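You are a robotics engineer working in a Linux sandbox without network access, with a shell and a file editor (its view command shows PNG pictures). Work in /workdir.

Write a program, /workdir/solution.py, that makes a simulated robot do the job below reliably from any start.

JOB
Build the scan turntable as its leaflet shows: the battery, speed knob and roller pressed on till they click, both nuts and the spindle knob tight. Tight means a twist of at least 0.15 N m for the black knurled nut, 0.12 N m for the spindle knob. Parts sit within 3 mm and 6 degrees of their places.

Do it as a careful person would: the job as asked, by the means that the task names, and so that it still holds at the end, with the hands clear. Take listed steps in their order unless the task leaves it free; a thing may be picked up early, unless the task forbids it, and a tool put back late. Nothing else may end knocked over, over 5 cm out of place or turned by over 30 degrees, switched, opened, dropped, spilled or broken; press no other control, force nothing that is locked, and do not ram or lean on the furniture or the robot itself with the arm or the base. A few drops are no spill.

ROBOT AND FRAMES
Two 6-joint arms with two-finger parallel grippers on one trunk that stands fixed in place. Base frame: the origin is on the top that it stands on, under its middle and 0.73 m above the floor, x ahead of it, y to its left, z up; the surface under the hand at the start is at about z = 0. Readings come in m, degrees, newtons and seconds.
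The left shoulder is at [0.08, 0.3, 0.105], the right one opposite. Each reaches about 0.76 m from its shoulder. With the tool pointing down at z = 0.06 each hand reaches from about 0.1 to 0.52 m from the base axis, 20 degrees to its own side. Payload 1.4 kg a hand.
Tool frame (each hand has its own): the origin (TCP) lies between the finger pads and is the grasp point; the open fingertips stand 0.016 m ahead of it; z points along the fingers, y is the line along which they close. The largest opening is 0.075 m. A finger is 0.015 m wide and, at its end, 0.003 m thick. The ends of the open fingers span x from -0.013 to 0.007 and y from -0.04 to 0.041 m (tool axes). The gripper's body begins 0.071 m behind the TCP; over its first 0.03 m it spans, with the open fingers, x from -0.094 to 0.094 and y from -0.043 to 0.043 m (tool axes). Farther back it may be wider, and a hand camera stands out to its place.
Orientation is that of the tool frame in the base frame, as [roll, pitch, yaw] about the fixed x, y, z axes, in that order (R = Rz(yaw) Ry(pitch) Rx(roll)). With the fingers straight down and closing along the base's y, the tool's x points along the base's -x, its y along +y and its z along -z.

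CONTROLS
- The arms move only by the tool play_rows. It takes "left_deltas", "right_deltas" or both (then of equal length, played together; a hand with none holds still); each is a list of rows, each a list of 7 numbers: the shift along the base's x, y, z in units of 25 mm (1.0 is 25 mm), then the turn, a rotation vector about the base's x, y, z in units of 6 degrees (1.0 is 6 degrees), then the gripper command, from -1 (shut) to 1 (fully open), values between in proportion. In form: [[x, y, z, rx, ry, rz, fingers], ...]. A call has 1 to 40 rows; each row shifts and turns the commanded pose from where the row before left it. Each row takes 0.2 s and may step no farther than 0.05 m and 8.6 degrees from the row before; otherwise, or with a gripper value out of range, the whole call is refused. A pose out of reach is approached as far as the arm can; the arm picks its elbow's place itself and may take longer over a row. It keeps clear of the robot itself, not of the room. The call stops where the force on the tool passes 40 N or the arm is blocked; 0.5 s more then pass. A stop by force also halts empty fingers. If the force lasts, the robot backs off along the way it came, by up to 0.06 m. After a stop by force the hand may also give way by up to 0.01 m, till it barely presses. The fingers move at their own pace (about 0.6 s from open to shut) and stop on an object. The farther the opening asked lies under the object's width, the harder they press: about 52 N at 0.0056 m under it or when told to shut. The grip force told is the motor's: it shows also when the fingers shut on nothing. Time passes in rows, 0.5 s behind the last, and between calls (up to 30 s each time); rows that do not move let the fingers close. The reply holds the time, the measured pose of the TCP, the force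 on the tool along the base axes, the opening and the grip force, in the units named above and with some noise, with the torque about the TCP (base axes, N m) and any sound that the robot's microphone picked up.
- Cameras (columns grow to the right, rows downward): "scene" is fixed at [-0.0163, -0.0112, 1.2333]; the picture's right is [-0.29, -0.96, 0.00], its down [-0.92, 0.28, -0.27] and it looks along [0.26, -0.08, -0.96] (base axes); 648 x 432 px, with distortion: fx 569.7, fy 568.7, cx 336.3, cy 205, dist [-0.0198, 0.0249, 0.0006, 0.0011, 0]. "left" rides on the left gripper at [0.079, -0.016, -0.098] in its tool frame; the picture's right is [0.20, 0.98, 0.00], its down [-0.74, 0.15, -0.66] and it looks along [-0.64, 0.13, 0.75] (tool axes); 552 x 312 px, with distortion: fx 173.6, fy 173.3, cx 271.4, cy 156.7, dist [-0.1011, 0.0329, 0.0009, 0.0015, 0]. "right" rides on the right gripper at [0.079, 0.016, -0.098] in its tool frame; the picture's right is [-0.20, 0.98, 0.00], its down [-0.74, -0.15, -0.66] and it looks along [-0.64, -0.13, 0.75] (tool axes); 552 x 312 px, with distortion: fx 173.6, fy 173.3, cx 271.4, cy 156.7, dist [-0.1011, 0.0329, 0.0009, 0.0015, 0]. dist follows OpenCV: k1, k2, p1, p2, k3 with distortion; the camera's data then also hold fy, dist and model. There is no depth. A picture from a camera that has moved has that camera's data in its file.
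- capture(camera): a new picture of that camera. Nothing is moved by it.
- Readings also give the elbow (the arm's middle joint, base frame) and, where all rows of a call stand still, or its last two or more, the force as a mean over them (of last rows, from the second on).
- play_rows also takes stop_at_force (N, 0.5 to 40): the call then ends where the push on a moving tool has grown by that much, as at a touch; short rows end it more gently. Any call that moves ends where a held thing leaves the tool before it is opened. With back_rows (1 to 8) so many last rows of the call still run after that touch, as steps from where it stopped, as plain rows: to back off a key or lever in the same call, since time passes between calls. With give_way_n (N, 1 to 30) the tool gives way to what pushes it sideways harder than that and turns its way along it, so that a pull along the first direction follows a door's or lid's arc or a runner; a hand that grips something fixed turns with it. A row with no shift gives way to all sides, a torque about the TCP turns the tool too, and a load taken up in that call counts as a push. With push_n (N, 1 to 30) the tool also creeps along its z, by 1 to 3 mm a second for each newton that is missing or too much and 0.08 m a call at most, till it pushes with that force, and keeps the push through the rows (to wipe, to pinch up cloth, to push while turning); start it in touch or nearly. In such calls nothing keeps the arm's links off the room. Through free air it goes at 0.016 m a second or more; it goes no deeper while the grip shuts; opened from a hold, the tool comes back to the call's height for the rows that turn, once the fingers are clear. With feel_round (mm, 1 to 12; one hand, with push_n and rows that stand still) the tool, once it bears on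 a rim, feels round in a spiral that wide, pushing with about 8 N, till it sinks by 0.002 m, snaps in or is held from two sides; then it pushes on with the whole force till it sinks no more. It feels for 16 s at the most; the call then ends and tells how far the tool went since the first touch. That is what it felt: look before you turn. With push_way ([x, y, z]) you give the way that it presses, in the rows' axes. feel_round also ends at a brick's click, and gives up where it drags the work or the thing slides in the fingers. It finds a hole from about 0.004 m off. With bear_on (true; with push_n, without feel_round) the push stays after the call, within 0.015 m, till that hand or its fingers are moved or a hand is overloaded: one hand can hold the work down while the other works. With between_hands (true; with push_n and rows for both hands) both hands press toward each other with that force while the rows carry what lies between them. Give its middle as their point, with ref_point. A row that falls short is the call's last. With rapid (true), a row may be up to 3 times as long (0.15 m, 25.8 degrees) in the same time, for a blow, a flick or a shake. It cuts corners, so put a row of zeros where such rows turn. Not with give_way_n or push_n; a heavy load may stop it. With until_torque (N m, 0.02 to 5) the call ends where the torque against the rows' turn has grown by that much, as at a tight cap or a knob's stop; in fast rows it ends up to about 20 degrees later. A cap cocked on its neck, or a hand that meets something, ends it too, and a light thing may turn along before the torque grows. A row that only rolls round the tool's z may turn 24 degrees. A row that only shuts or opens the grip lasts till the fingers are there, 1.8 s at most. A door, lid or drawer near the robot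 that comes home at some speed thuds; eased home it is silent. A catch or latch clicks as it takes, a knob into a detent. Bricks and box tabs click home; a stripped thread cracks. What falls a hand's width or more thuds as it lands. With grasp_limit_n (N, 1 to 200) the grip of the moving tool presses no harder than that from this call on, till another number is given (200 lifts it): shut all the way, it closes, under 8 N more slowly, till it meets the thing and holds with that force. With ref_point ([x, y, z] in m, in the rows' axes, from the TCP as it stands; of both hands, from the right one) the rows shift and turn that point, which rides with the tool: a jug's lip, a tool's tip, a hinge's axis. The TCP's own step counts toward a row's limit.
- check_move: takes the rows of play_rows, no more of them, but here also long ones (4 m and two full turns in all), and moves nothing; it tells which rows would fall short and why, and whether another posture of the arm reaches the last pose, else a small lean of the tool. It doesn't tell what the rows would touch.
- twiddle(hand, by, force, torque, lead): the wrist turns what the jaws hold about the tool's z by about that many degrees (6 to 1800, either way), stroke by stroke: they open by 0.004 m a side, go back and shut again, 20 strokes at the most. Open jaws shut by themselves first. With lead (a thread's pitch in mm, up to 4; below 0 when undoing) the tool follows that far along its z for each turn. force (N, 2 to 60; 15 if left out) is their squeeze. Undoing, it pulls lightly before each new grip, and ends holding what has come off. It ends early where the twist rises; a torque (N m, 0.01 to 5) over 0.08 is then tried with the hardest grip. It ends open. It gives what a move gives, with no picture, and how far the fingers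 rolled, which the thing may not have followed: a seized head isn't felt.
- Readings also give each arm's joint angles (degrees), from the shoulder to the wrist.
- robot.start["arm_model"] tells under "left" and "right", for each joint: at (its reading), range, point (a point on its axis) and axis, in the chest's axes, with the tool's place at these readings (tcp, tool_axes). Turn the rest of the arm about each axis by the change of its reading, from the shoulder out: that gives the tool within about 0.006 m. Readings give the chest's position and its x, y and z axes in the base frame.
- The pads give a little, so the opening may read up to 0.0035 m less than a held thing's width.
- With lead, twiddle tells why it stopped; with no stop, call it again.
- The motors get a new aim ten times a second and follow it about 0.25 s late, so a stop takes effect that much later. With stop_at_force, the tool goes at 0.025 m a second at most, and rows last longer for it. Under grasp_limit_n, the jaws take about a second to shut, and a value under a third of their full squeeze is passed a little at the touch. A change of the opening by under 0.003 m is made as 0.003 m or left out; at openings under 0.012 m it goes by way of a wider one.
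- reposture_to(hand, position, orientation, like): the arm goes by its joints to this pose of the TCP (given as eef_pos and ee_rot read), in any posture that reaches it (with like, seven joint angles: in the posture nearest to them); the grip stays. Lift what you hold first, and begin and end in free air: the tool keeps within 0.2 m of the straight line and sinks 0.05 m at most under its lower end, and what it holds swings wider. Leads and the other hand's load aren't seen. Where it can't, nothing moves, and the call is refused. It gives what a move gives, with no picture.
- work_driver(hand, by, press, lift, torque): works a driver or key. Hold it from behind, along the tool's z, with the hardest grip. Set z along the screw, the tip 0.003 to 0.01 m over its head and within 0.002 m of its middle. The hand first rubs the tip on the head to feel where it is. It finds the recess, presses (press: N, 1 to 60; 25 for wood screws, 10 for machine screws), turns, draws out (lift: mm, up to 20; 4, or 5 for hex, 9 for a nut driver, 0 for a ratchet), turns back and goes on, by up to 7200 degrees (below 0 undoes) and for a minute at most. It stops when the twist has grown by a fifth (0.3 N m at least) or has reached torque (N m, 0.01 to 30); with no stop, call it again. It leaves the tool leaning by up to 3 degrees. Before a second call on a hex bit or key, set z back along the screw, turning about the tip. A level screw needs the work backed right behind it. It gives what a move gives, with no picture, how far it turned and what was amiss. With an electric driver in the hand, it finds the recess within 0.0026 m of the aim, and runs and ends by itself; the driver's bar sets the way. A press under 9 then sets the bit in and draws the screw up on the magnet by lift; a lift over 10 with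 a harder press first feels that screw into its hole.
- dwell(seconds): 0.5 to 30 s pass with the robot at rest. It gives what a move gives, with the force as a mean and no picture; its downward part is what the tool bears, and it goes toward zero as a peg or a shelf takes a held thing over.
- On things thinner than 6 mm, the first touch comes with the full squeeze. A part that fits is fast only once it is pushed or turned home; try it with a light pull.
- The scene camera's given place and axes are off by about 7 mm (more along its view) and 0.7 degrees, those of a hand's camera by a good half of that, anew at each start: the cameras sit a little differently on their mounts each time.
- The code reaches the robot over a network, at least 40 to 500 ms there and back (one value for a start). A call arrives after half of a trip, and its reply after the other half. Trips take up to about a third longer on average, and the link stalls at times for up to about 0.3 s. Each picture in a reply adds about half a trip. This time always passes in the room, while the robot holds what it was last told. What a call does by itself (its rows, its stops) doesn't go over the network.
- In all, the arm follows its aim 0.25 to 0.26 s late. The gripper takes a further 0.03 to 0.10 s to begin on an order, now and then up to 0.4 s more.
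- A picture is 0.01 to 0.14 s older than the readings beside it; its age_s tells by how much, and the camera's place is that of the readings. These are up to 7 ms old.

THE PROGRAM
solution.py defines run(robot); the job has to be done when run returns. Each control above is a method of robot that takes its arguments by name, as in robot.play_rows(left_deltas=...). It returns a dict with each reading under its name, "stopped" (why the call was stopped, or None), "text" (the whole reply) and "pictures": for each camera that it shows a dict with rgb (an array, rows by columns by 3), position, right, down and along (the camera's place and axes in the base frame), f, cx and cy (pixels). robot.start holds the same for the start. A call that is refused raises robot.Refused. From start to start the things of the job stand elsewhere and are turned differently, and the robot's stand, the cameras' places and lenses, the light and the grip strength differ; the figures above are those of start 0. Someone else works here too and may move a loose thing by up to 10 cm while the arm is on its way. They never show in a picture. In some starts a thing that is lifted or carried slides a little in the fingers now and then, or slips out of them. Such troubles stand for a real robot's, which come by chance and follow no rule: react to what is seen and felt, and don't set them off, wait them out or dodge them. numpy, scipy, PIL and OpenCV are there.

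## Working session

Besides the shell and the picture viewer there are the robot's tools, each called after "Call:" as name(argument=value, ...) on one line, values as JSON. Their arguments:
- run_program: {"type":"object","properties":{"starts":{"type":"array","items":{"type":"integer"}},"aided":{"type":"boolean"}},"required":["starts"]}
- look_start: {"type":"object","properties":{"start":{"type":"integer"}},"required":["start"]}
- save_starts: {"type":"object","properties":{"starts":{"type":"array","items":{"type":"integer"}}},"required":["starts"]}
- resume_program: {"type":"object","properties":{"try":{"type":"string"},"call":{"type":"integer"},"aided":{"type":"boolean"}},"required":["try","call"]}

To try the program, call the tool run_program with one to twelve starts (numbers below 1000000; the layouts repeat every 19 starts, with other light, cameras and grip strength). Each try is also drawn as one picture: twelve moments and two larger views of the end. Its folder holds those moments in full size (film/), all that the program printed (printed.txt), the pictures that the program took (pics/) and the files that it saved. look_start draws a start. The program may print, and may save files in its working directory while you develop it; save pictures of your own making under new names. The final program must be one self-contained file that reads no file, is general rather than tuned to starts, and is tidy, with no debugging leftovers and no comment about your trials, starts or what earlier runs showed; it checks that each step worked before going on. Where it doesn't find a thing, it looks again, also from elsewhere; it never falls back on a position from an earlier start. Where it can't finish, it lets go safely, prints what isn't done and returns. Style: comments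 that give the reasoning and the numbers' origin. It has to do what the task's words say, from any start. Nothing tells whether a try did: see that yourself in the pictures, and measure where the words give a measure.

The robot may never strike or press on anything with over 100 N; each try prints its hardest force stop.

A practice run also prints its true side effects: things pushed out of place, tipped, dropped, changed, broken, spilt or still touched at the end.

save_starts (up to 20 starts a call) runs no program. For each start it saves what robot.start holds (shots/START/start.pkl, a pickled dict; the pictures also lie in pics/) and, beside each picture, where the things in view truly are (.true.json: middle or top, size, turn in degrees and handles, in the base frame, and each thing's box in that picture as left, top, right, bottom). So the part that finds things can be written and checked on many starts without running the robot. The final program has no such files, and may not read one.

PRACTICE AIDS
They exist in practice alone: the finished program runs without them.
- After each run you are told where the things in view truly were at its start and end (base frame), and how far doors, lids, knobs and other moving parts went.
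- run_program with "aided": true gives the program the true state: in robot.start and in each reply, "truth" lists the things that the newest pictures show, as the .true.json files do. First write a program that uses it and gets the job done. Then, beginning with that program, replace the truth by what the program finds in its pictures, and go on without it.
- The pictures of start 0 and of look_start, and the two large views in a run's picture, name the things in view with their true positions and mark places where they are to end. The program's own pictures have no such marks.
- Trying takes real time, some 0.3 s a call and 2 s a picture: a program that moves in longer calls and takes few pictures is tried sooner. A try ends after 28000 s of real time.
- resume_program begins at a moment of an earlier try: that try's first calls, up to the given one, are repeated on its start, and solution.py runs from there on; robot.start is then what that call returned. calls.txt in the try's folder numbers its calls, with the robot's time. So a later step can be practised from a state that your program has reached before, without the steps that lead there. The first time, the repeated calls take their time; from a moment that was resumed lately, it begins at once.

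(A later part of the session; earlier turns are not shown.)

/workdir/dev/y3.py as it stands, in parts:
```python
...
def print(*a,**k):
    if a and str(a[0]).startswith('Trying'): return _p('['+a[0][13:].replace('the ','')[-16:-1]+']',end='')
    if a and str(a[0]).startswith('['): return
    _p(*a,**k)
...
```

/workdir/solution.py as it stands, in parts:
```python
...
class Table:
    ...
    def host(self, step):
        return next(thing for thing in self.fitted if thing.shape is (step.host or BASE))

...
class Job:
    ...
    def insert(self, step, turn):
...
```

```bash
cd /workdir; sed -n 2330,2721p solution.py
```

```text
        self.hold = self.thread = None  # The part that is being carried, or else screwed down.
        self.sight = None  # The scan of the scene camera's picture before the last move, with the build in it.
        self.slipped = False  # Whether that move let a part slip.
        self.leads = []  # Where it has left a part that had fallen.
        self.scene_error = np.eye(4)  # From where the scene camera is said to be to where it is.

    # Getting about.

    def make_way(self, arm=None):
        """Parks the arms, but for this one."""
        for other in self.arms:
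            if other is not arm and not other.parked:
                self.cross(other, PARKED)

    def travel(self, arm, goal):
        """Takes an arm to these joint angles, with the other one parked."""
        self.make_way(arm)
        self.cross(arm, goal)

    def cross(self, arm, goal):
        if not arm.reaches(goal, 0):
            raise Setback(f'the {arm.side} arm cannot reach there')
        load = self.hold.load if self.hold and self.hold.arm is arm else np.zeros((0, 3))
        floor = OVER_PARTS + np.max(-load @ arm.tool[2, :3] - 0.02, initial=0)
        arm.bias = arm.bias * np.exp(-length(goal - arm.goal) / (45 * DEG))  # It holds only near where it was learnt.
        # Right beside its shoulder, the robot may not let a hand go straight up far; then it turns outward sooner.
        for plumb in np.inf, 0.1, 0.07, 0.04:
            way, lack = arm.route(self.table.terrain(arm), goal, load, floor, plumb)
            if lack <= 0.02 and arm.venture(way, 0.8 if len(load) else 1.0):
                return
        raise Setback(f'the {arm.side} arm has no clear way')

    # Looking.

    def overlook(self):
        """A picture of the scene camera, with the arms out of its way."""
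        self.make_way()
        view = View(self.robot.capture(camera='scene')['pictures']['scene'])
        view.pose = self.scene_error @ view.told
        return view

    def outlooks(self):
        """Pictures of the table by the hands, as each raised arm swings over it."""
        for arm in self.arms:
            for swing in 0, 25, 50:
                arm.follow(np.radians([swing, 0, 80, 85, 90, 0]), 1.0)
                yield arm.look()
            arm.follow(PARKED, 1.0)

    def locate_base(self, overview):
        for view in itertools.chain([overview], self.outlooks()):
            base = find_base(self.table.scan(view, with_build=True), Assembly(self.table.fitted))
            if base is not None:
                self.table.base = base
                return
        raise Setback('the base is nowhere to be seen')

    def vantages(self, arm, target, distances, margin):
        """Postures, in random order and above all loose parts, from which a hand looks down at a point."""
        terrain = self.table.terrain(arm, [block((0, 600), (-700, 700), (0, 55))])
        postures, cameras = arm.vantages(terrain, target, distances, margin)
        return RANDOM.permutation(postures[unit(cameras[:, :3, 3] - target)[:, 2] > 0.5])

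    def peer(self, target, earlier=()):
        """A picture of a point by the nearer hand that can see it, 35 degrees or more from earlier ones; or None."""
        for arm in sorted(self.arms, key=lambda arm: length(arm.link.points[0] - target)):
            postures = self.vantages(arm, target, (0.16, 0.2, 0.25), 0.015)
            fresh = [(joints, eye) for joints, eye in zip(postures, (arm.link.forward(postures) @ arm.mount)[:, :3, 3])
                     if all(unit(eye - target) @ unit(view.eye - target) < np.cos(35 * DEG) for view in earlier)]
            for joints, eye in fresh[:25]:
                self.make_way(arm)
                if not self.table.build.hides(target[None], eye)[0] and arm.admits(joints, arm.span):
                    try:
                        self.travel(arm, joints)
                    except Setback:  # There are other places to look at.
                        return self.recover()
                    return arm.look()

    def calibrate(self):
        """Has each hand look at the base from the postures that tell most about the arm's errors."""
        calibration = Calibration(self.arms, self.table.base)
        for arm in self.arms:
            self.make_way(arm)
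            seen = 0
            for _ in range(14):
                # Until the first pictures are in, the hand may be 2 cm from where it is reckoned.
                distances, margin = ((0.25, 0.29, 0.33), 0.03) if seen < 2 else ((0.18, 0.23, 0.29), 0.015)
                postures = self.vantages(arm, raised(self.table.base, 0.03)[:3, 3], distances, margin)[:60]
                postures = sorted(postures, key=lambda joints: -calibration.gain(arm, joints))
                self.travel(arm, next((joints for joints in postures if arm.admits(joints, arm.span)), PARKED))
                seen += calibration.learn(arm.look())
                self.table.base = calibration.base()
                if seen == 8:
                    break
            else:
                raise Setback(f'the {arm.side} hand does not recognise the base')

    def get_bearings(self):
        """Finds the base and the fixtures, and calibrates the arms and then the scene camera on the base."""
        table, first = self.table, self.overlook()
        self.locate_base(first)
        table.chart(first)
        self.calibrate()
        view = self.overlook()
        # The scene camera's given pose is off by about 7 mm and 0.7 degrees.
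        doubt = spread(8 * MM, 0.7 * DEG, arm=table.base[:3, 3] - view.eye)
        before, after = (search_fit(table.scan(v, with_build=True).view, BASE, table.base, doubt)
                         for v in (first, view))
        if max(before.match, after.match) > 0.42:  # Where an arm hides the base, 0.2 of its edges match by chance.
            shift = length(np.subtract(*view.project(np.array([before.pose, after.pose])[:, :3, 3])))
            if min(before.match, after.match) < 0.33 or shift > 4:
                raise Setback('the base was moved during calibration')
            self.scene_error = table.base @ inverse(after.pose)
            view.pose = self.scene_error @ view.told
        table.chart(view)

    def seek_stray(self, kind, lead):
        """Looks from three sides for a part that lies anyhow near this point; tells whether it is there."""
        table, views = self.table, []
        while len(views) < 3 and (view := self.peer(raised(pose(lead), 8 * MM)[:3, 3], views)):
            views.append(view)
        if not views:
            return False
        nearby = lambda thing: length(underneath(thing.shape, thing.pose) - lead) < 0.04
        table.loose = [thing for thing in table.loose if not (thing.shape is kind and thing.fallen and nearby(thing))]
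        known = [thing for thing in table.loose if thing.worth > SURE or table.trusts(thing) and not nearby(thing)]
        part = find_stray(kind, [Scan(view, table.fixtures) for view in views], table.solids(known),
                          [table.build] + known, lead)
        # A dark part on the dark plate shows by its edges alone, of which 0.55 or more match.
        if part.gain + part.quality - 0.15 * sum(overlap(part, old) for old in table.mistakes if old.fallen) < 0.55:
            return False
        part.worth = SURE + part.quality
        table.loose = [thing for thing in table.loose if thing in known or not overlap(thing, part)] + [part]
        return True

    def survey(self, kind):
        """Brings the table up to date, and hunts with the hands for a part of this kind if none shows."""
        table, view = self.table, self.overlook()
        earlier, self.sight = self.sight, table.scan(view, with_build=True)
        if Fit(self.sight.view, table.build.shape, table.base, spread(2 * MM, 0.5 * DEG)).match < 0.42:
            self.locate_base(view)
        table.take_stock(view)
        leads = self.leads + (table.leads(kind, self.sight.news(earlier), 3) if self.slipped else [])
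        self.leads, self.slipped = [], False
        if any(self.seek_stray(kind, lead) for lead in leads):
            return
        for target in table.hiding_places(kind):
            if closer := self.peer(target):
                table.examine(closer, target)
        if not any(map(table.trusts, table.parts(kind))):
            known = table.solids([thing for thing in table.loose if thing.worth > SURE])
            signs = self.sight.evidence([colour for _, _, colours in skin(kind) for colour in colours], known)
            any(self.seek_stray(kind, lead) for lead in table.leads(kind, signs, 5))
        if not table.parts(kind):
            raise Setback(f'no loose {kind.name} is to be seen')

    # Handling.

    def pick(self, move):
        arm, part, kind, table = move.arm, move.part, move.part.shape, self.table
        arm.span, rise = min(WIDEST, move.width + move.spare), headroom(kind, part.pose)
        self.travel(arm, arm.lifted(arm.link.inverse(raised(part.pose @ move.grip, rise)), OVER_PARTS))
        arm.learn()
        table.examine(arm.look(), part.pose[:3, 3])
        if part not in table.parts(kind) or part.worth < SURE:
            raise Setback(f'the {kind.name} is not where it was seen')
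        terrain = table.terrain(arm, without=part if part.fallen else None)
        if not np.isfinite(tool_costs(arm, terrain, (part.pose @ move.grip)[None], arm.span, rise, 2 * MM)[0]):
            raise Setback(f'there is no room for this grip on the {kind.name}')
        arm.slide(raised(part.pose @ move.grip, rise))
        drift = np.zeros(3)
        for _ in range(3):
            drift = arm.land(raised(part.pose @ move.grip, 0.5 * MM), drift)
            # The second view comes from another side, and so mends the first one's error in depth.
            view = arm.look()
            fit = search_fit(view, kind, part.pose, part.doubt + spread(0.5 * MM, 0.2 * DEG), table.around(part))
            if fit.match < 0.4:
                raise Setback(f'the {kind.name} is not between the fingers')
            off, part.pose = length(gap(fit.pose, part.pose)[:2]), fit.pose
            if off < 2 * MM:
                break
        if kind is NUT and not part.fallen and collar_is_up(view, part, table.around(part)):
            part.upside_down = True
            raise Setback('the nut stands on its head')
        arm.set_fingers(0)
        # The pads give by up to 3.5 mm.
        if not -4.5 * MM < arm.opening - move.width < 2.5 * MM:
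            arm.set_fingers(move.width + move.spare)
            table.mistakes.append(copy.copy(part))
            raise Setback(f'the fingers did not close on the {kind.name}')
        self.hold = Hold(arm, part)
        table.loose.remove(part)
        arm.rise(15 * MM)
        if not self.hold.measure([table.build]):
            raise Setback(f'the {kind.name} is not in the fingers as it should be')

    def bring(self, place, height=0.0):
        """Takes the held part to this pose, or above it if the TCP is to be at this height."""
        arm = self.hold.arm
        self.travel(arm, arm.lifted(arm.link.inverse(place @ inverse(self.hold.grip)), height))
        self.hold.check()

    def let_go(self):
        hold, arm, self.hold = self.hold, self.hold.arm, None
        clear = headroom(hold.kind, hold.thing.pose)
        arm.relax()
        arm.set_fingers(hold.width + 12 * MM)
        arm.rise(clear)

    def set_down(self, place):
        arm = self.hold.arm
        self.bring(raised(place, 20 * MM))
        arm.learn()
        self.hold.measure([self.table.build])
        arm.slide(raised(place, 2 * MM) @ inverse(self.hold.grip))
        for _ in range(4):
            if arm.held_up < 4 * MM:
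                arm.slide(raised(arm.sent, -4 * MM))
        kind, rest = self.hold.kind, self.hold.thing.pose
        stands = lean_of(place) < 35 * DEG and carry(place, kind.hull)[:, 2].min() < 2 * MM
        self.table.loose.append(Sighting(kind, levelled(rest) if stands else rest, quality=SURE))
        self.let_go()

    def insert(self, step, turn):
        hold, table = self.hold, self.table
        for attempt, tries in enumerate((8, 16)):
            if attempt:  # The part may have shifted in the fingers.
                self.bring(raised(hold.origin, 20 * MM))
                hold.measure([table.build])
            above = lambda: raised(table.base @ table.place(step, turn), step.top - step.seat + 10 * MM)
            # A first look from above all pins tells whether the base is still where it was.
            self.bring(above(), 0.15)
            table.sight_base(hold.arm.look(), step, hold.thing)
            self.bring(above())
            hold.arm.learn()
            insertion = Insertion(table, hold, step, turn)
            if (attempt or not insertion.in_doubt) and insertion.run(tries):
                return
        raise Setback(f'the {hold.kind.name} does not go into its place')

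    def inspect(self, arm, step, turn, height):
        """Looks whether a part sits in its place, at this height: with the hand that has left it, and in
        doubt from elsewhere."""
        table = self.table
        place = lambda base: base @ levelled(table.place(step, turn), height)
        for attempt in range(3):
            view = self.peer(raised(place(table.base), step.kind.height)[:3, 3]) if attempt else arm.look()
            if not view:
                continue
            base = table.sight_base(view, step, Thing(step.kind, place(table.base)))
            others = [Thing(Assembly(table.fitted), base)]
            seated = Fit(view, step.kind, place(base), spread(0.6 * MM, 1 * DEG), others)
            free = search_fit(view, step.kind, place(base), spread(6 * MM, 3 * DEG), others)
            # A free fit may also match better by merely tilting, or sliding away along the line of sight.
            here, there = carry(np.array([place(base), free.pose]), step.kind.level * UP[None])[:, 0]
            same = length(np.cross(there - here, unit(view.eye - here))) < 2.2 * MM and there[2] < here[2] + 2 * MM
            # Where the part is missing, up to 0.55 of its edges match by chance.
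            if seated.match > max(0.6, free.match - 0.12) or same and seated.match > 0.45 and free.match > 0.68:
                return True
        if free.match > 0.75 and there[2] > here[2] - 3 * MM:  # It has stuck on the way.
            table.loose.append(Sighting(step.kind, free.pose, quality=SURE + free.match))
        else:
            self.leads, self.slipped = [place(table.base)[:3, 3]], True
        return False

    def fit(self, step, turn):
        arm = self.hold.arm
        self.insert(step, turn)
        if step.finish == 'screw':
            self.thread, self.hold = Tightening(self.table, self.hold, step, turn), None
            return self.tighten()
        self.let_go()
        if 'snap' not in arm.sounds and not self.inspect(arm, step, turn, step.seat):
            raise Setback(f'the {step.kind.name} does not sit in its place')
        self.table.fitted.append(Thing(step.kind, self.table.place(step, turn)))

    def return_to_thread(self, variety):
        """After a setback, takes a hand back over the part that was being screwed down."""
        thread = self.thread
        thread.use(*plan_twist(self.table, self.arms, thread.step, variety))
        arm, tool = thread.arm, thread.tools(0.0)
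        arm.span, above = thread.hold.width + SPARE, arm.lifted(arm.link.inverse(tool), tool[2, 3] + 20 * MM)
        self.travel(arm, above)
        if not self.inspect(arm, thread.step, thread.turn, thread.place[2, 3]):
            self.thread = None
            raise Setback(f'the {thread.step.kind.name} has come off its thread')
        self.travel(arm, above)
        thread.sight()

    def tighten(self):
        thread = self.thread
        tight = thread.run()
        self.thread, self.hold = None, thread.hold
        if not tight:
            raise Setback(f'the {thread.step.kind.name} is not on its thread')
        self.let_go()
        self.table.fitted.append(Thing(thread.step.kind, self.table.place(thread.step)))

    def put_back(self):
        """Sets the held part down where it came from.  One that had fallen is rather stood on the nearest bare spot."""
        arm, hold = self.hold.arm, self.hold
        arm.rise(hold.kind.height + 0.03)
        terrain, origin = self.table.terrain(arm), hold.origin[:3, 3]
        spots = [origin] * int(not astray(hold.origin)) + self.table.bare_spots(terrain, hold.kind, origin)
        for spot in spots:
            places = standing(*spot[:2], yaw_of(hold.origin) + YAWS * DEG)
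            costs = tool_costs(arm, terrain, places @ inverse(hold.grip), hold.width + 12 * MM, 0.025)
            if costs.min() < 9:
                self.leads = [spot * [1, 1, 0]] * bool(hold.kind.marked)  # It may be the wrong way up.
                return self.set_down(places[np.argmin(costs)])
        self.set_down(hold.origin)

    def recover(self):
        """Sets down what is still held, and brings the hands clear."""
        if self.hold and not self.hold.lost and self.hold.returns < 3:
            self.hold.returns += 1
            self.put_back()
        if hold := self.hold:
            self.hold, self.slipped = None, True
            if not hold.lost:  # The hand gets nowhere with it, and can only lower it onto what is beneath.
                hold.arm.rise(-self.table.terrain(hold.arm).drop(np.vstack(hold.thing.pieces)))
        for arm in self.arms:
            if not arm.parked:
                arm.relax()
                arm.set_fingers(max(arm.span, arm.opening + 10 * MM))
                arm.rise(0.03)
                self.cross(arm, PARKED)

    def persist(self, action, tries):
        """Runs an action till it gives True, with the count of the setbacks so far as its argument.  A picture
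        that shows next to nothing may leave a reckoning without data; that is a setback like any other."""
        setbacks, tidy = 0, True
        for _ in range(tries):
            try:
                if not tidy:
                    self.recover()
                tidy = True
                if action(setbacks):
                    return
            except (Setback, self.robot.Refused, ValueError, IndexError, cv2.error) as setback:
                print(f'Trying anew: {setback}.')
                setbacks, tidy = setbacks + 1, False
        raise Setback('there were too many setbacks')

    def advance(self, step, setbacks):
        """Makes one move for a step; tells whether that completed it."""
        if self.thread:
            self.return_to_thread(0.4 * setbacks)
            self.tighten()
            return True
        self.survey(step.kind)
        self.make_way()
        parts = list(filter(self.table.trusts, self.table.parts(step.kind))) or self.table.parts(step.kind)[:1]
        if not (move := plan_move(self.table, self.arms, step, parts, 0.4 * setbacks)):
            self.table.disbelieve(parts)
            self.leads = [underneath(step.kind, part.pose) for part in parts if part.fallen]
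            raise Setback(f'no grip takes the {step.kind.name} to its place')
        fallen = move.part.fallen
        self.leads = [underneath(step.kind, move.part.pose)] * int(fallen)
        self.pick(move)
        self.leads = []
        if move.target is None:
            self.fit(step, move.turn)
        else:
            self.set_down(move.target)
            self.leads = [underneath(step.kind, move.target)] * int(fallen)  # It may roll, or topple again.
        return move.target is None

    def prepare(self):
        for arm in self.arms:
            arm.follow([arm.lifted(arm.joints, 0.22), PARKED], 1.0)
        self.persist(lambda setbacks: self.get_bearings() or True, 3)

    def work(self, step):
        self.persist(lambda setbacks: self.advance(step, setbacks), 20)

    def run(self):
        try:
            self.prepare()
            for step in STEPS:
                self.work(step)
                self.done += 1
        except Setback as setback:
            print(f'Giving up: {setback}.  Not fitted:', ', '.join(step.kind.name for step in STEPS[self.done:]) + '.')
        try:
            self.persist(lambda setbacks: self.recover() or True, 6)
        except Setback:
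            print('The arms could not be parked.')


def run(robot):
    Job(robot).run()
```

```bash
cd /workdir; sed -n 400,430p solution.py; cat > /tmp/e061.txt <<'EOF'
445 base 439 -65 -90; controller 406 23 30 -90; motor 440 -36 34; idler 439 -67 50; post 481 -93 40; post 398 -94 40; bridge 440 -37 63 90; platter 440 -117 77 -90; peg 481 -93 94; peg 440 -165 94; peg 398 -93 94; battery 477 23 24 90; speed 406 23 43; roller 440 -36 50; nut 482 -36 76; nut 396 -36 76
446 base 402 2 -85; controller 362 87 30 94; motor 400 31 34; idler 402 1 50; drum 406 -50 55; post 411 -98 40; post 446 -22 40; post 364 -29 40; bridge 399 30 63 95; platter 407 -49 77 154; peg 447 -22 94; peg 410 -98 94; peg 364 -29 94; battery 433 93 24 94; speed 362 87 43; nut 357 27 76
447 base 408 -95 -90; controller 373 -8 30 -90; motor 408 -67 34; idler 408 -97 50; drum 408 -147 55; post 407 -195 40; post 367 -124 40; post 449 -124 40; bridge 407 -67 63 91; platter 408 -147 77 31; peg 366 -124 94; peg 449 -122 94; peg 408 -195 94; battery 446 -7 24 90; speed 373 -8 43; nut 451 -66 76
448 base 407 -46 -90; controller 372 42 30 -90; motor 406 -16 34; idler 406 -47 50; drum 407 -98 55; post 407 -146 40; post 448 -74 40; bridge 406 -16 63 90; platter 407 -98 77 30; peg 407 -146 94; peg 449 -74 94; peg 366 -74 94; battery 445 42 24 90; speed 372 42 43; nut 450 -17 76; nut 364 -17 76
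449 base 396 -8 -88; controller 359 79 30 92; motor 395 21 34; idler 396 -10 50; drum 397 -60 55; post 438 -35 40; bridge 394 21 63 92; platter 398 -59 77 -86; peg 401 -107 94; peg 437 -33 94; peg 355 -38 94; battery 431 82 24 -88; speed 359 79 43; nut 352 20 76; nut 438 23 76; spindle 398 -60 97
450 base 375 -63 -98; controller 353 28 30 -98; idler 374 -64 50; drum 368 -115 55; post 412 -96 40; post 362 -162 40; post 330 -86 40; bridge 379 -34 63 -97; platter 368 -114 77 23; peg 362 -162 94; peg 329 -85 94; peg 412 -96 94; battery 424 19 24 82; speed 353 28 43; nut 336 -29 76; nut 421 -40 76
451 base 407 -46 -90; controller 373 43 30 -91; idler 407 -47 50; post 366 -74 40; bridge 407 -17 63 90; platter 406 -98 77 31; peg 365 -75 94; peg 407 -146 94; peg 448 -74 94; battery 445 42 24 90; speed 373 43 43; nut 364 -17 76; nut 450 -17 76; spindle 406 -98 97
452 base 406 -244 -90; controller 372 -157 30 90; idler 406 -246 50; post 406 -344 40; post 364 -273 40; post 447 -273 40; bridge 405 -216 63 90; platter 406 -297 77 -91; peg 447 -273 94; peg 405 -345 94; peg 365 -272 94; battery 444 -156 24 90; speed 372 -157 43; nut 363 -216 76; nut 449 -215 76; spindle 406 -296 97
453 base 439 -145 -94; controller 412 -55 30 -94; motor 442 -116 34; idler 440 -147 50; post 396 -171 40; bridge 441 -117 63 -94; platter 436 -197 77 -95; peg 479 -176 94; peg 396 -170 94; peg 432 -244 94; battery 484 -60 24 86; speed 412 -55 43; nut 399 -113 76; nut 484 -119 76; spindle 436 -197 97
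454 base 410 -150 -90; controller 377 -62 30 90; motor 411 -121 34; idler 411 -151 50; post 368 -177 40; bridge 411 -121 63 -90; platter 410 -201 77 -90; peg 451 -177 94; peg 410 -249 94; peg 369 -178 94; battery 448 -62 24 -90; speed 377 -62 43; nut 367 -120 76; nut 453 -121 76; spindle 410 -202 97
455 base 400 -59 -94; controller 373 30 30 -94; motor 403 -30 34; post 393 -158 40; post 357 -84 40; bridge 403 -31 63 -94; platter 397 -111 77 145; peg 358 -84 94; peg 393 -159 94; peg 441 -91 94; battery 445 26 24 -94; speed 373 30 43; nut 445 -33 76; nut 360 -27 76; spindle 397 -111 97
456 base 410 -222 -90; controller 375 -135 30 91; motor 409 -193 34; idler 409 -224 50; drum 410 -274 55; post 369 -251 40; post 411 -322 40; bridge 409 -193 63 91; platter 411 -274 77 152; peg 452 -249 94; peg 369 -251 94; peg 412 -322 94; battery 447 -134 24 91; speed 375 -135 43; nut 453 -193 76; nut 367 -194 76
EOF
cat > /tmp/meas.py <<'EOF'
import sys, numpy as np
sys.path.insert(0,'/workdir')
import solution as S
Z=dict(controller=30,battery=24,motor=34,speed=43,roller=50,idler=50,drum=55,post=40,bridge=63,nut=76,platter=77,spindle=97,peg=94)
names={'controller':'controller','battery':'battery','motor':'motor','speed':'speed knob','roller':'roller','idler':'idler','drum':'drum','post':'post','bridge':'bridge','nut':'nut','platter':'platter','spindle':'spindle','peg':'peg'}
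print([(s.kind.name,np.round(np.array(s.at)*1000,1).tolist(), s.host.name if s.host else None) for s in S.STEPS])
def seats(k):
    out=[]
    for s in S.STEPS:
        n=s.kind.name
        if names[k] in n and not (k=='motor' and 'bridge' in n):
            at=np.array(s.at[:2],float)
            if s.host is S.PLATTER:
                at=at+np.array([t for t in S.STEPS if t.kind is S.PLATTER][0].at[:2])
            out.append(at*1000)
    return np.array(out)
for line in open(sys.argv[1]):
    st,rest=line.split(' ',1); items=[i.split() for i in rest.strip().split('; ')]
    bx,by,yaw=map(float,items[0][1:]); c,s=np.cos(np.radians(yaw)),np.sin(np.radians(yaw))
    worst=(0,''); wz=0; wa=0
    for it in items[1:]:
        k=it[0]; x,y,z=map(float,it[1:4]); d=np.array([c*(x-bx)+s*(y-by),-s*(x-bx)+c*(y-by)])
        e=np.linalg.norm(seats(k)-d,axis=1).min(); worst=max(worst,(e,k)); wz=max(wz,abs(z-Z[k]))
        if len(it)>4:
            p=120 if k=='platter' else 180
            wa=max(wa,abs((float(it[4])-yaw+p/2)%p-p/2))
    print(st,'listed',len(items)-1,'worst xy %.1f mm (%s)'%worst,'z',wz,'turn',wa)
EOF
python /tmp/meas.py /tmp/e061.txt; rm -rf /workdir/__pycache__; grep -n -i "trial\|\btried\b\|start [0-9]\|layout\|practice\|earlier run\|was seen in\|debug" solution.py
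```

```text
           27, (15,))


class Step:
    """A part and its place, `at` (mm) on the base or on the part that is its `host`.  Heights are
    of the part's foot above the table: it meets nothing above `top`, is reckoned at `rim` when it
    bears on the pin or the hole's mouth, goes in from up to `play` off, and ends at `seat`.  Some
    go in by only a short `lead` before they have to be pressed or screwed."""

    def __init__(self, kind, at, top, rim, seat, play, finish=None, host=None, lead=0):
        self.kind, self.at, self.finish, self.host = kind, np.array(at) * MM, finish, host
        self.top, self.rim, self.seat, self.play, self.lead = np.array([top, rim, seat, play, lead]) * MM


# The leaflet's steps, in its order.
STEPS = [Step(CONTROLLER, PINS, 22, 21.2, 14, 0.9),
         Step(BATTERY, FRAME, 20.5, 18.6, 14, 1.3, 'click', lead=3),
         Step(MOTOR, MOTOR_RING, 26.5, 25.2, 14, 1.5),
         Step(SPEED_KNOB, (0, 0), 45, 44, 35, 0.9, 'click', CONTROLLER),
         Step(ROLLER, (0, 0), 53.5, 53.0, 44, 0.9, 'click', MOTOR),
         Step(IDLER, AXLE, 61.5, 60.4, 44, 1.1),
         Step(DRUM, SPINDLE, 97, 87, 44, 1.3),
         *[Step(POST, at, 26.5, 25.1, 14, 1.2) for at in POST_RINGS],
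         Step(BRIDGE, MOTOR_RING, 77, 75.8, 58, 1.5),
         *[Step(NUT, at, 77, 76.3, 68, 1.5, 'screw', lead=2.8) for at in STUDS],
         Step(PLATTER, SPINDLE, 97, 87, 66, 1.3),
         Step(SPINDLE_KNOB, SPINDLE, 97, 96.7, 89.5, 1.5, 'screw', lead=2),
         *[Step(PEG, at, 82.5, 81.2, 72, 1.0, host=PLATTER) for at in BOSSES]]
KINDS = list(dict.fromkeys(step.kind for step in STEPS))


[('speed controller', [-88.8, -34.5], None), ('battery', [-88.6, 38.0], None), ('motor', [-29.6, 0.0], None), ('speed knob', [0.0, 0.0], 'speed controller'), ('roller', [0.0, 0.0], 'motor'), ('idler', [1.2, 0.0], None), ('drum', [52.0, 0.0], None), ('ball post', [100.2, 0.0], None), ('ball post', [27.9, 41.7], None), ('ball post', [27.9, -41.7], None), ('bridge', [-29.6, 0.0], None), ('nut', [-29.6, -43.1], None), ('nut', [-29.6, 43.1], None), ('platter', [52.0, 0.0], None), ('spindle knob', [52.0, 0.0], None), ('marker peg', [48.0, 0.0], 'platter'), ('marker peg', [-24.0, 41.6], 'platter'), ('marker peg', [-24.0, -41.6], 'platter')]
445 listed 15 worst xy 94.0 mm (speed) z 0 turn 0
446 listed 15 worst xy 93.9 mm (speed) z 0 turn 1.0
447 listed 15 worst xy 93.8 mm (speed) z 0 turn 1.0
448 listed 15 worst xy 94.7 mm (speed) z 0 turn 0
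449 listed 15 worst xy 94.5 mm (speed) z 0 turn 2.0
450 listed 15 worst xy 93.6 mm (speed) z 0 turn 1.0
451 listed 13 worst xy 95.3 mm (speed) z 0 turn 1.0
452 listed 15 worst xy 93.4 mm (speed) z 0 turn 1.0
453 listed 14 worst xy 94.0 mm (speed) z 0 turn 1.0
454 listed 14 worst xy 94.0 mm (speed) z 0 turn 0
455 listed 14 worst xy 93.0 mm (speed) z 0 turn 1.0
456 listed 15 worst xy 93.8 mm (speed) z 0 turn 2.0
1103:        as rows only shift it.  This sets it outright; if the robot won't, that is tried again after the next move."""
1626:            # Prints and shadows have edges too, so the place that the colours suggest is tried as well.
```

```bash
cd /workdir; sed -i 's/if s.host is S.PLATTER:/if s.host is not None:/; s/if t.kind is S.PLATTER/if t.kind is s.host/' /tmp/meas.py; python -B /tmp/meas.py /tmp/e061.txt | tail -12; cmp solution.py dev/final_061.py && echo unchanged
```

```text
445 listed 15 worst xy 1.9 mm (bridge) z 0 turn 0
446 listed 15 worst xy 2.2 mm (speed) z 0 turn 1.0
447 listed 15 worst xy 1.9 mm (bridge) z 0 turn 1.0
448 listed 15 worst xy 1.1 mm (motor) z 0 turn 0
449 listed 15 worst xy 2.2 mm (peg) z 0 turn 2.0
450 listed 15 worst xy 1.7 mm (speed) z 0 turn 1.0
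451 listed 13 worst xy 1.1 mm (peg) z 0 turn 1.0
452 listed 15 worst xy 1.9 mm (bridge) z 0 turn 1.0
453 listed 14 worst xy 1.6 mm (speed) z 0 turn 1.0
454 listed 14 worst xy 1.7 mm (speed) z 0 turn 0
455 listed 14 worst xy 2.3 mm (speed) z 0 turn 1.0
456 listed 15 worst xy 2.0 mm (peg) z 0 turn 2.0
unchanged
```

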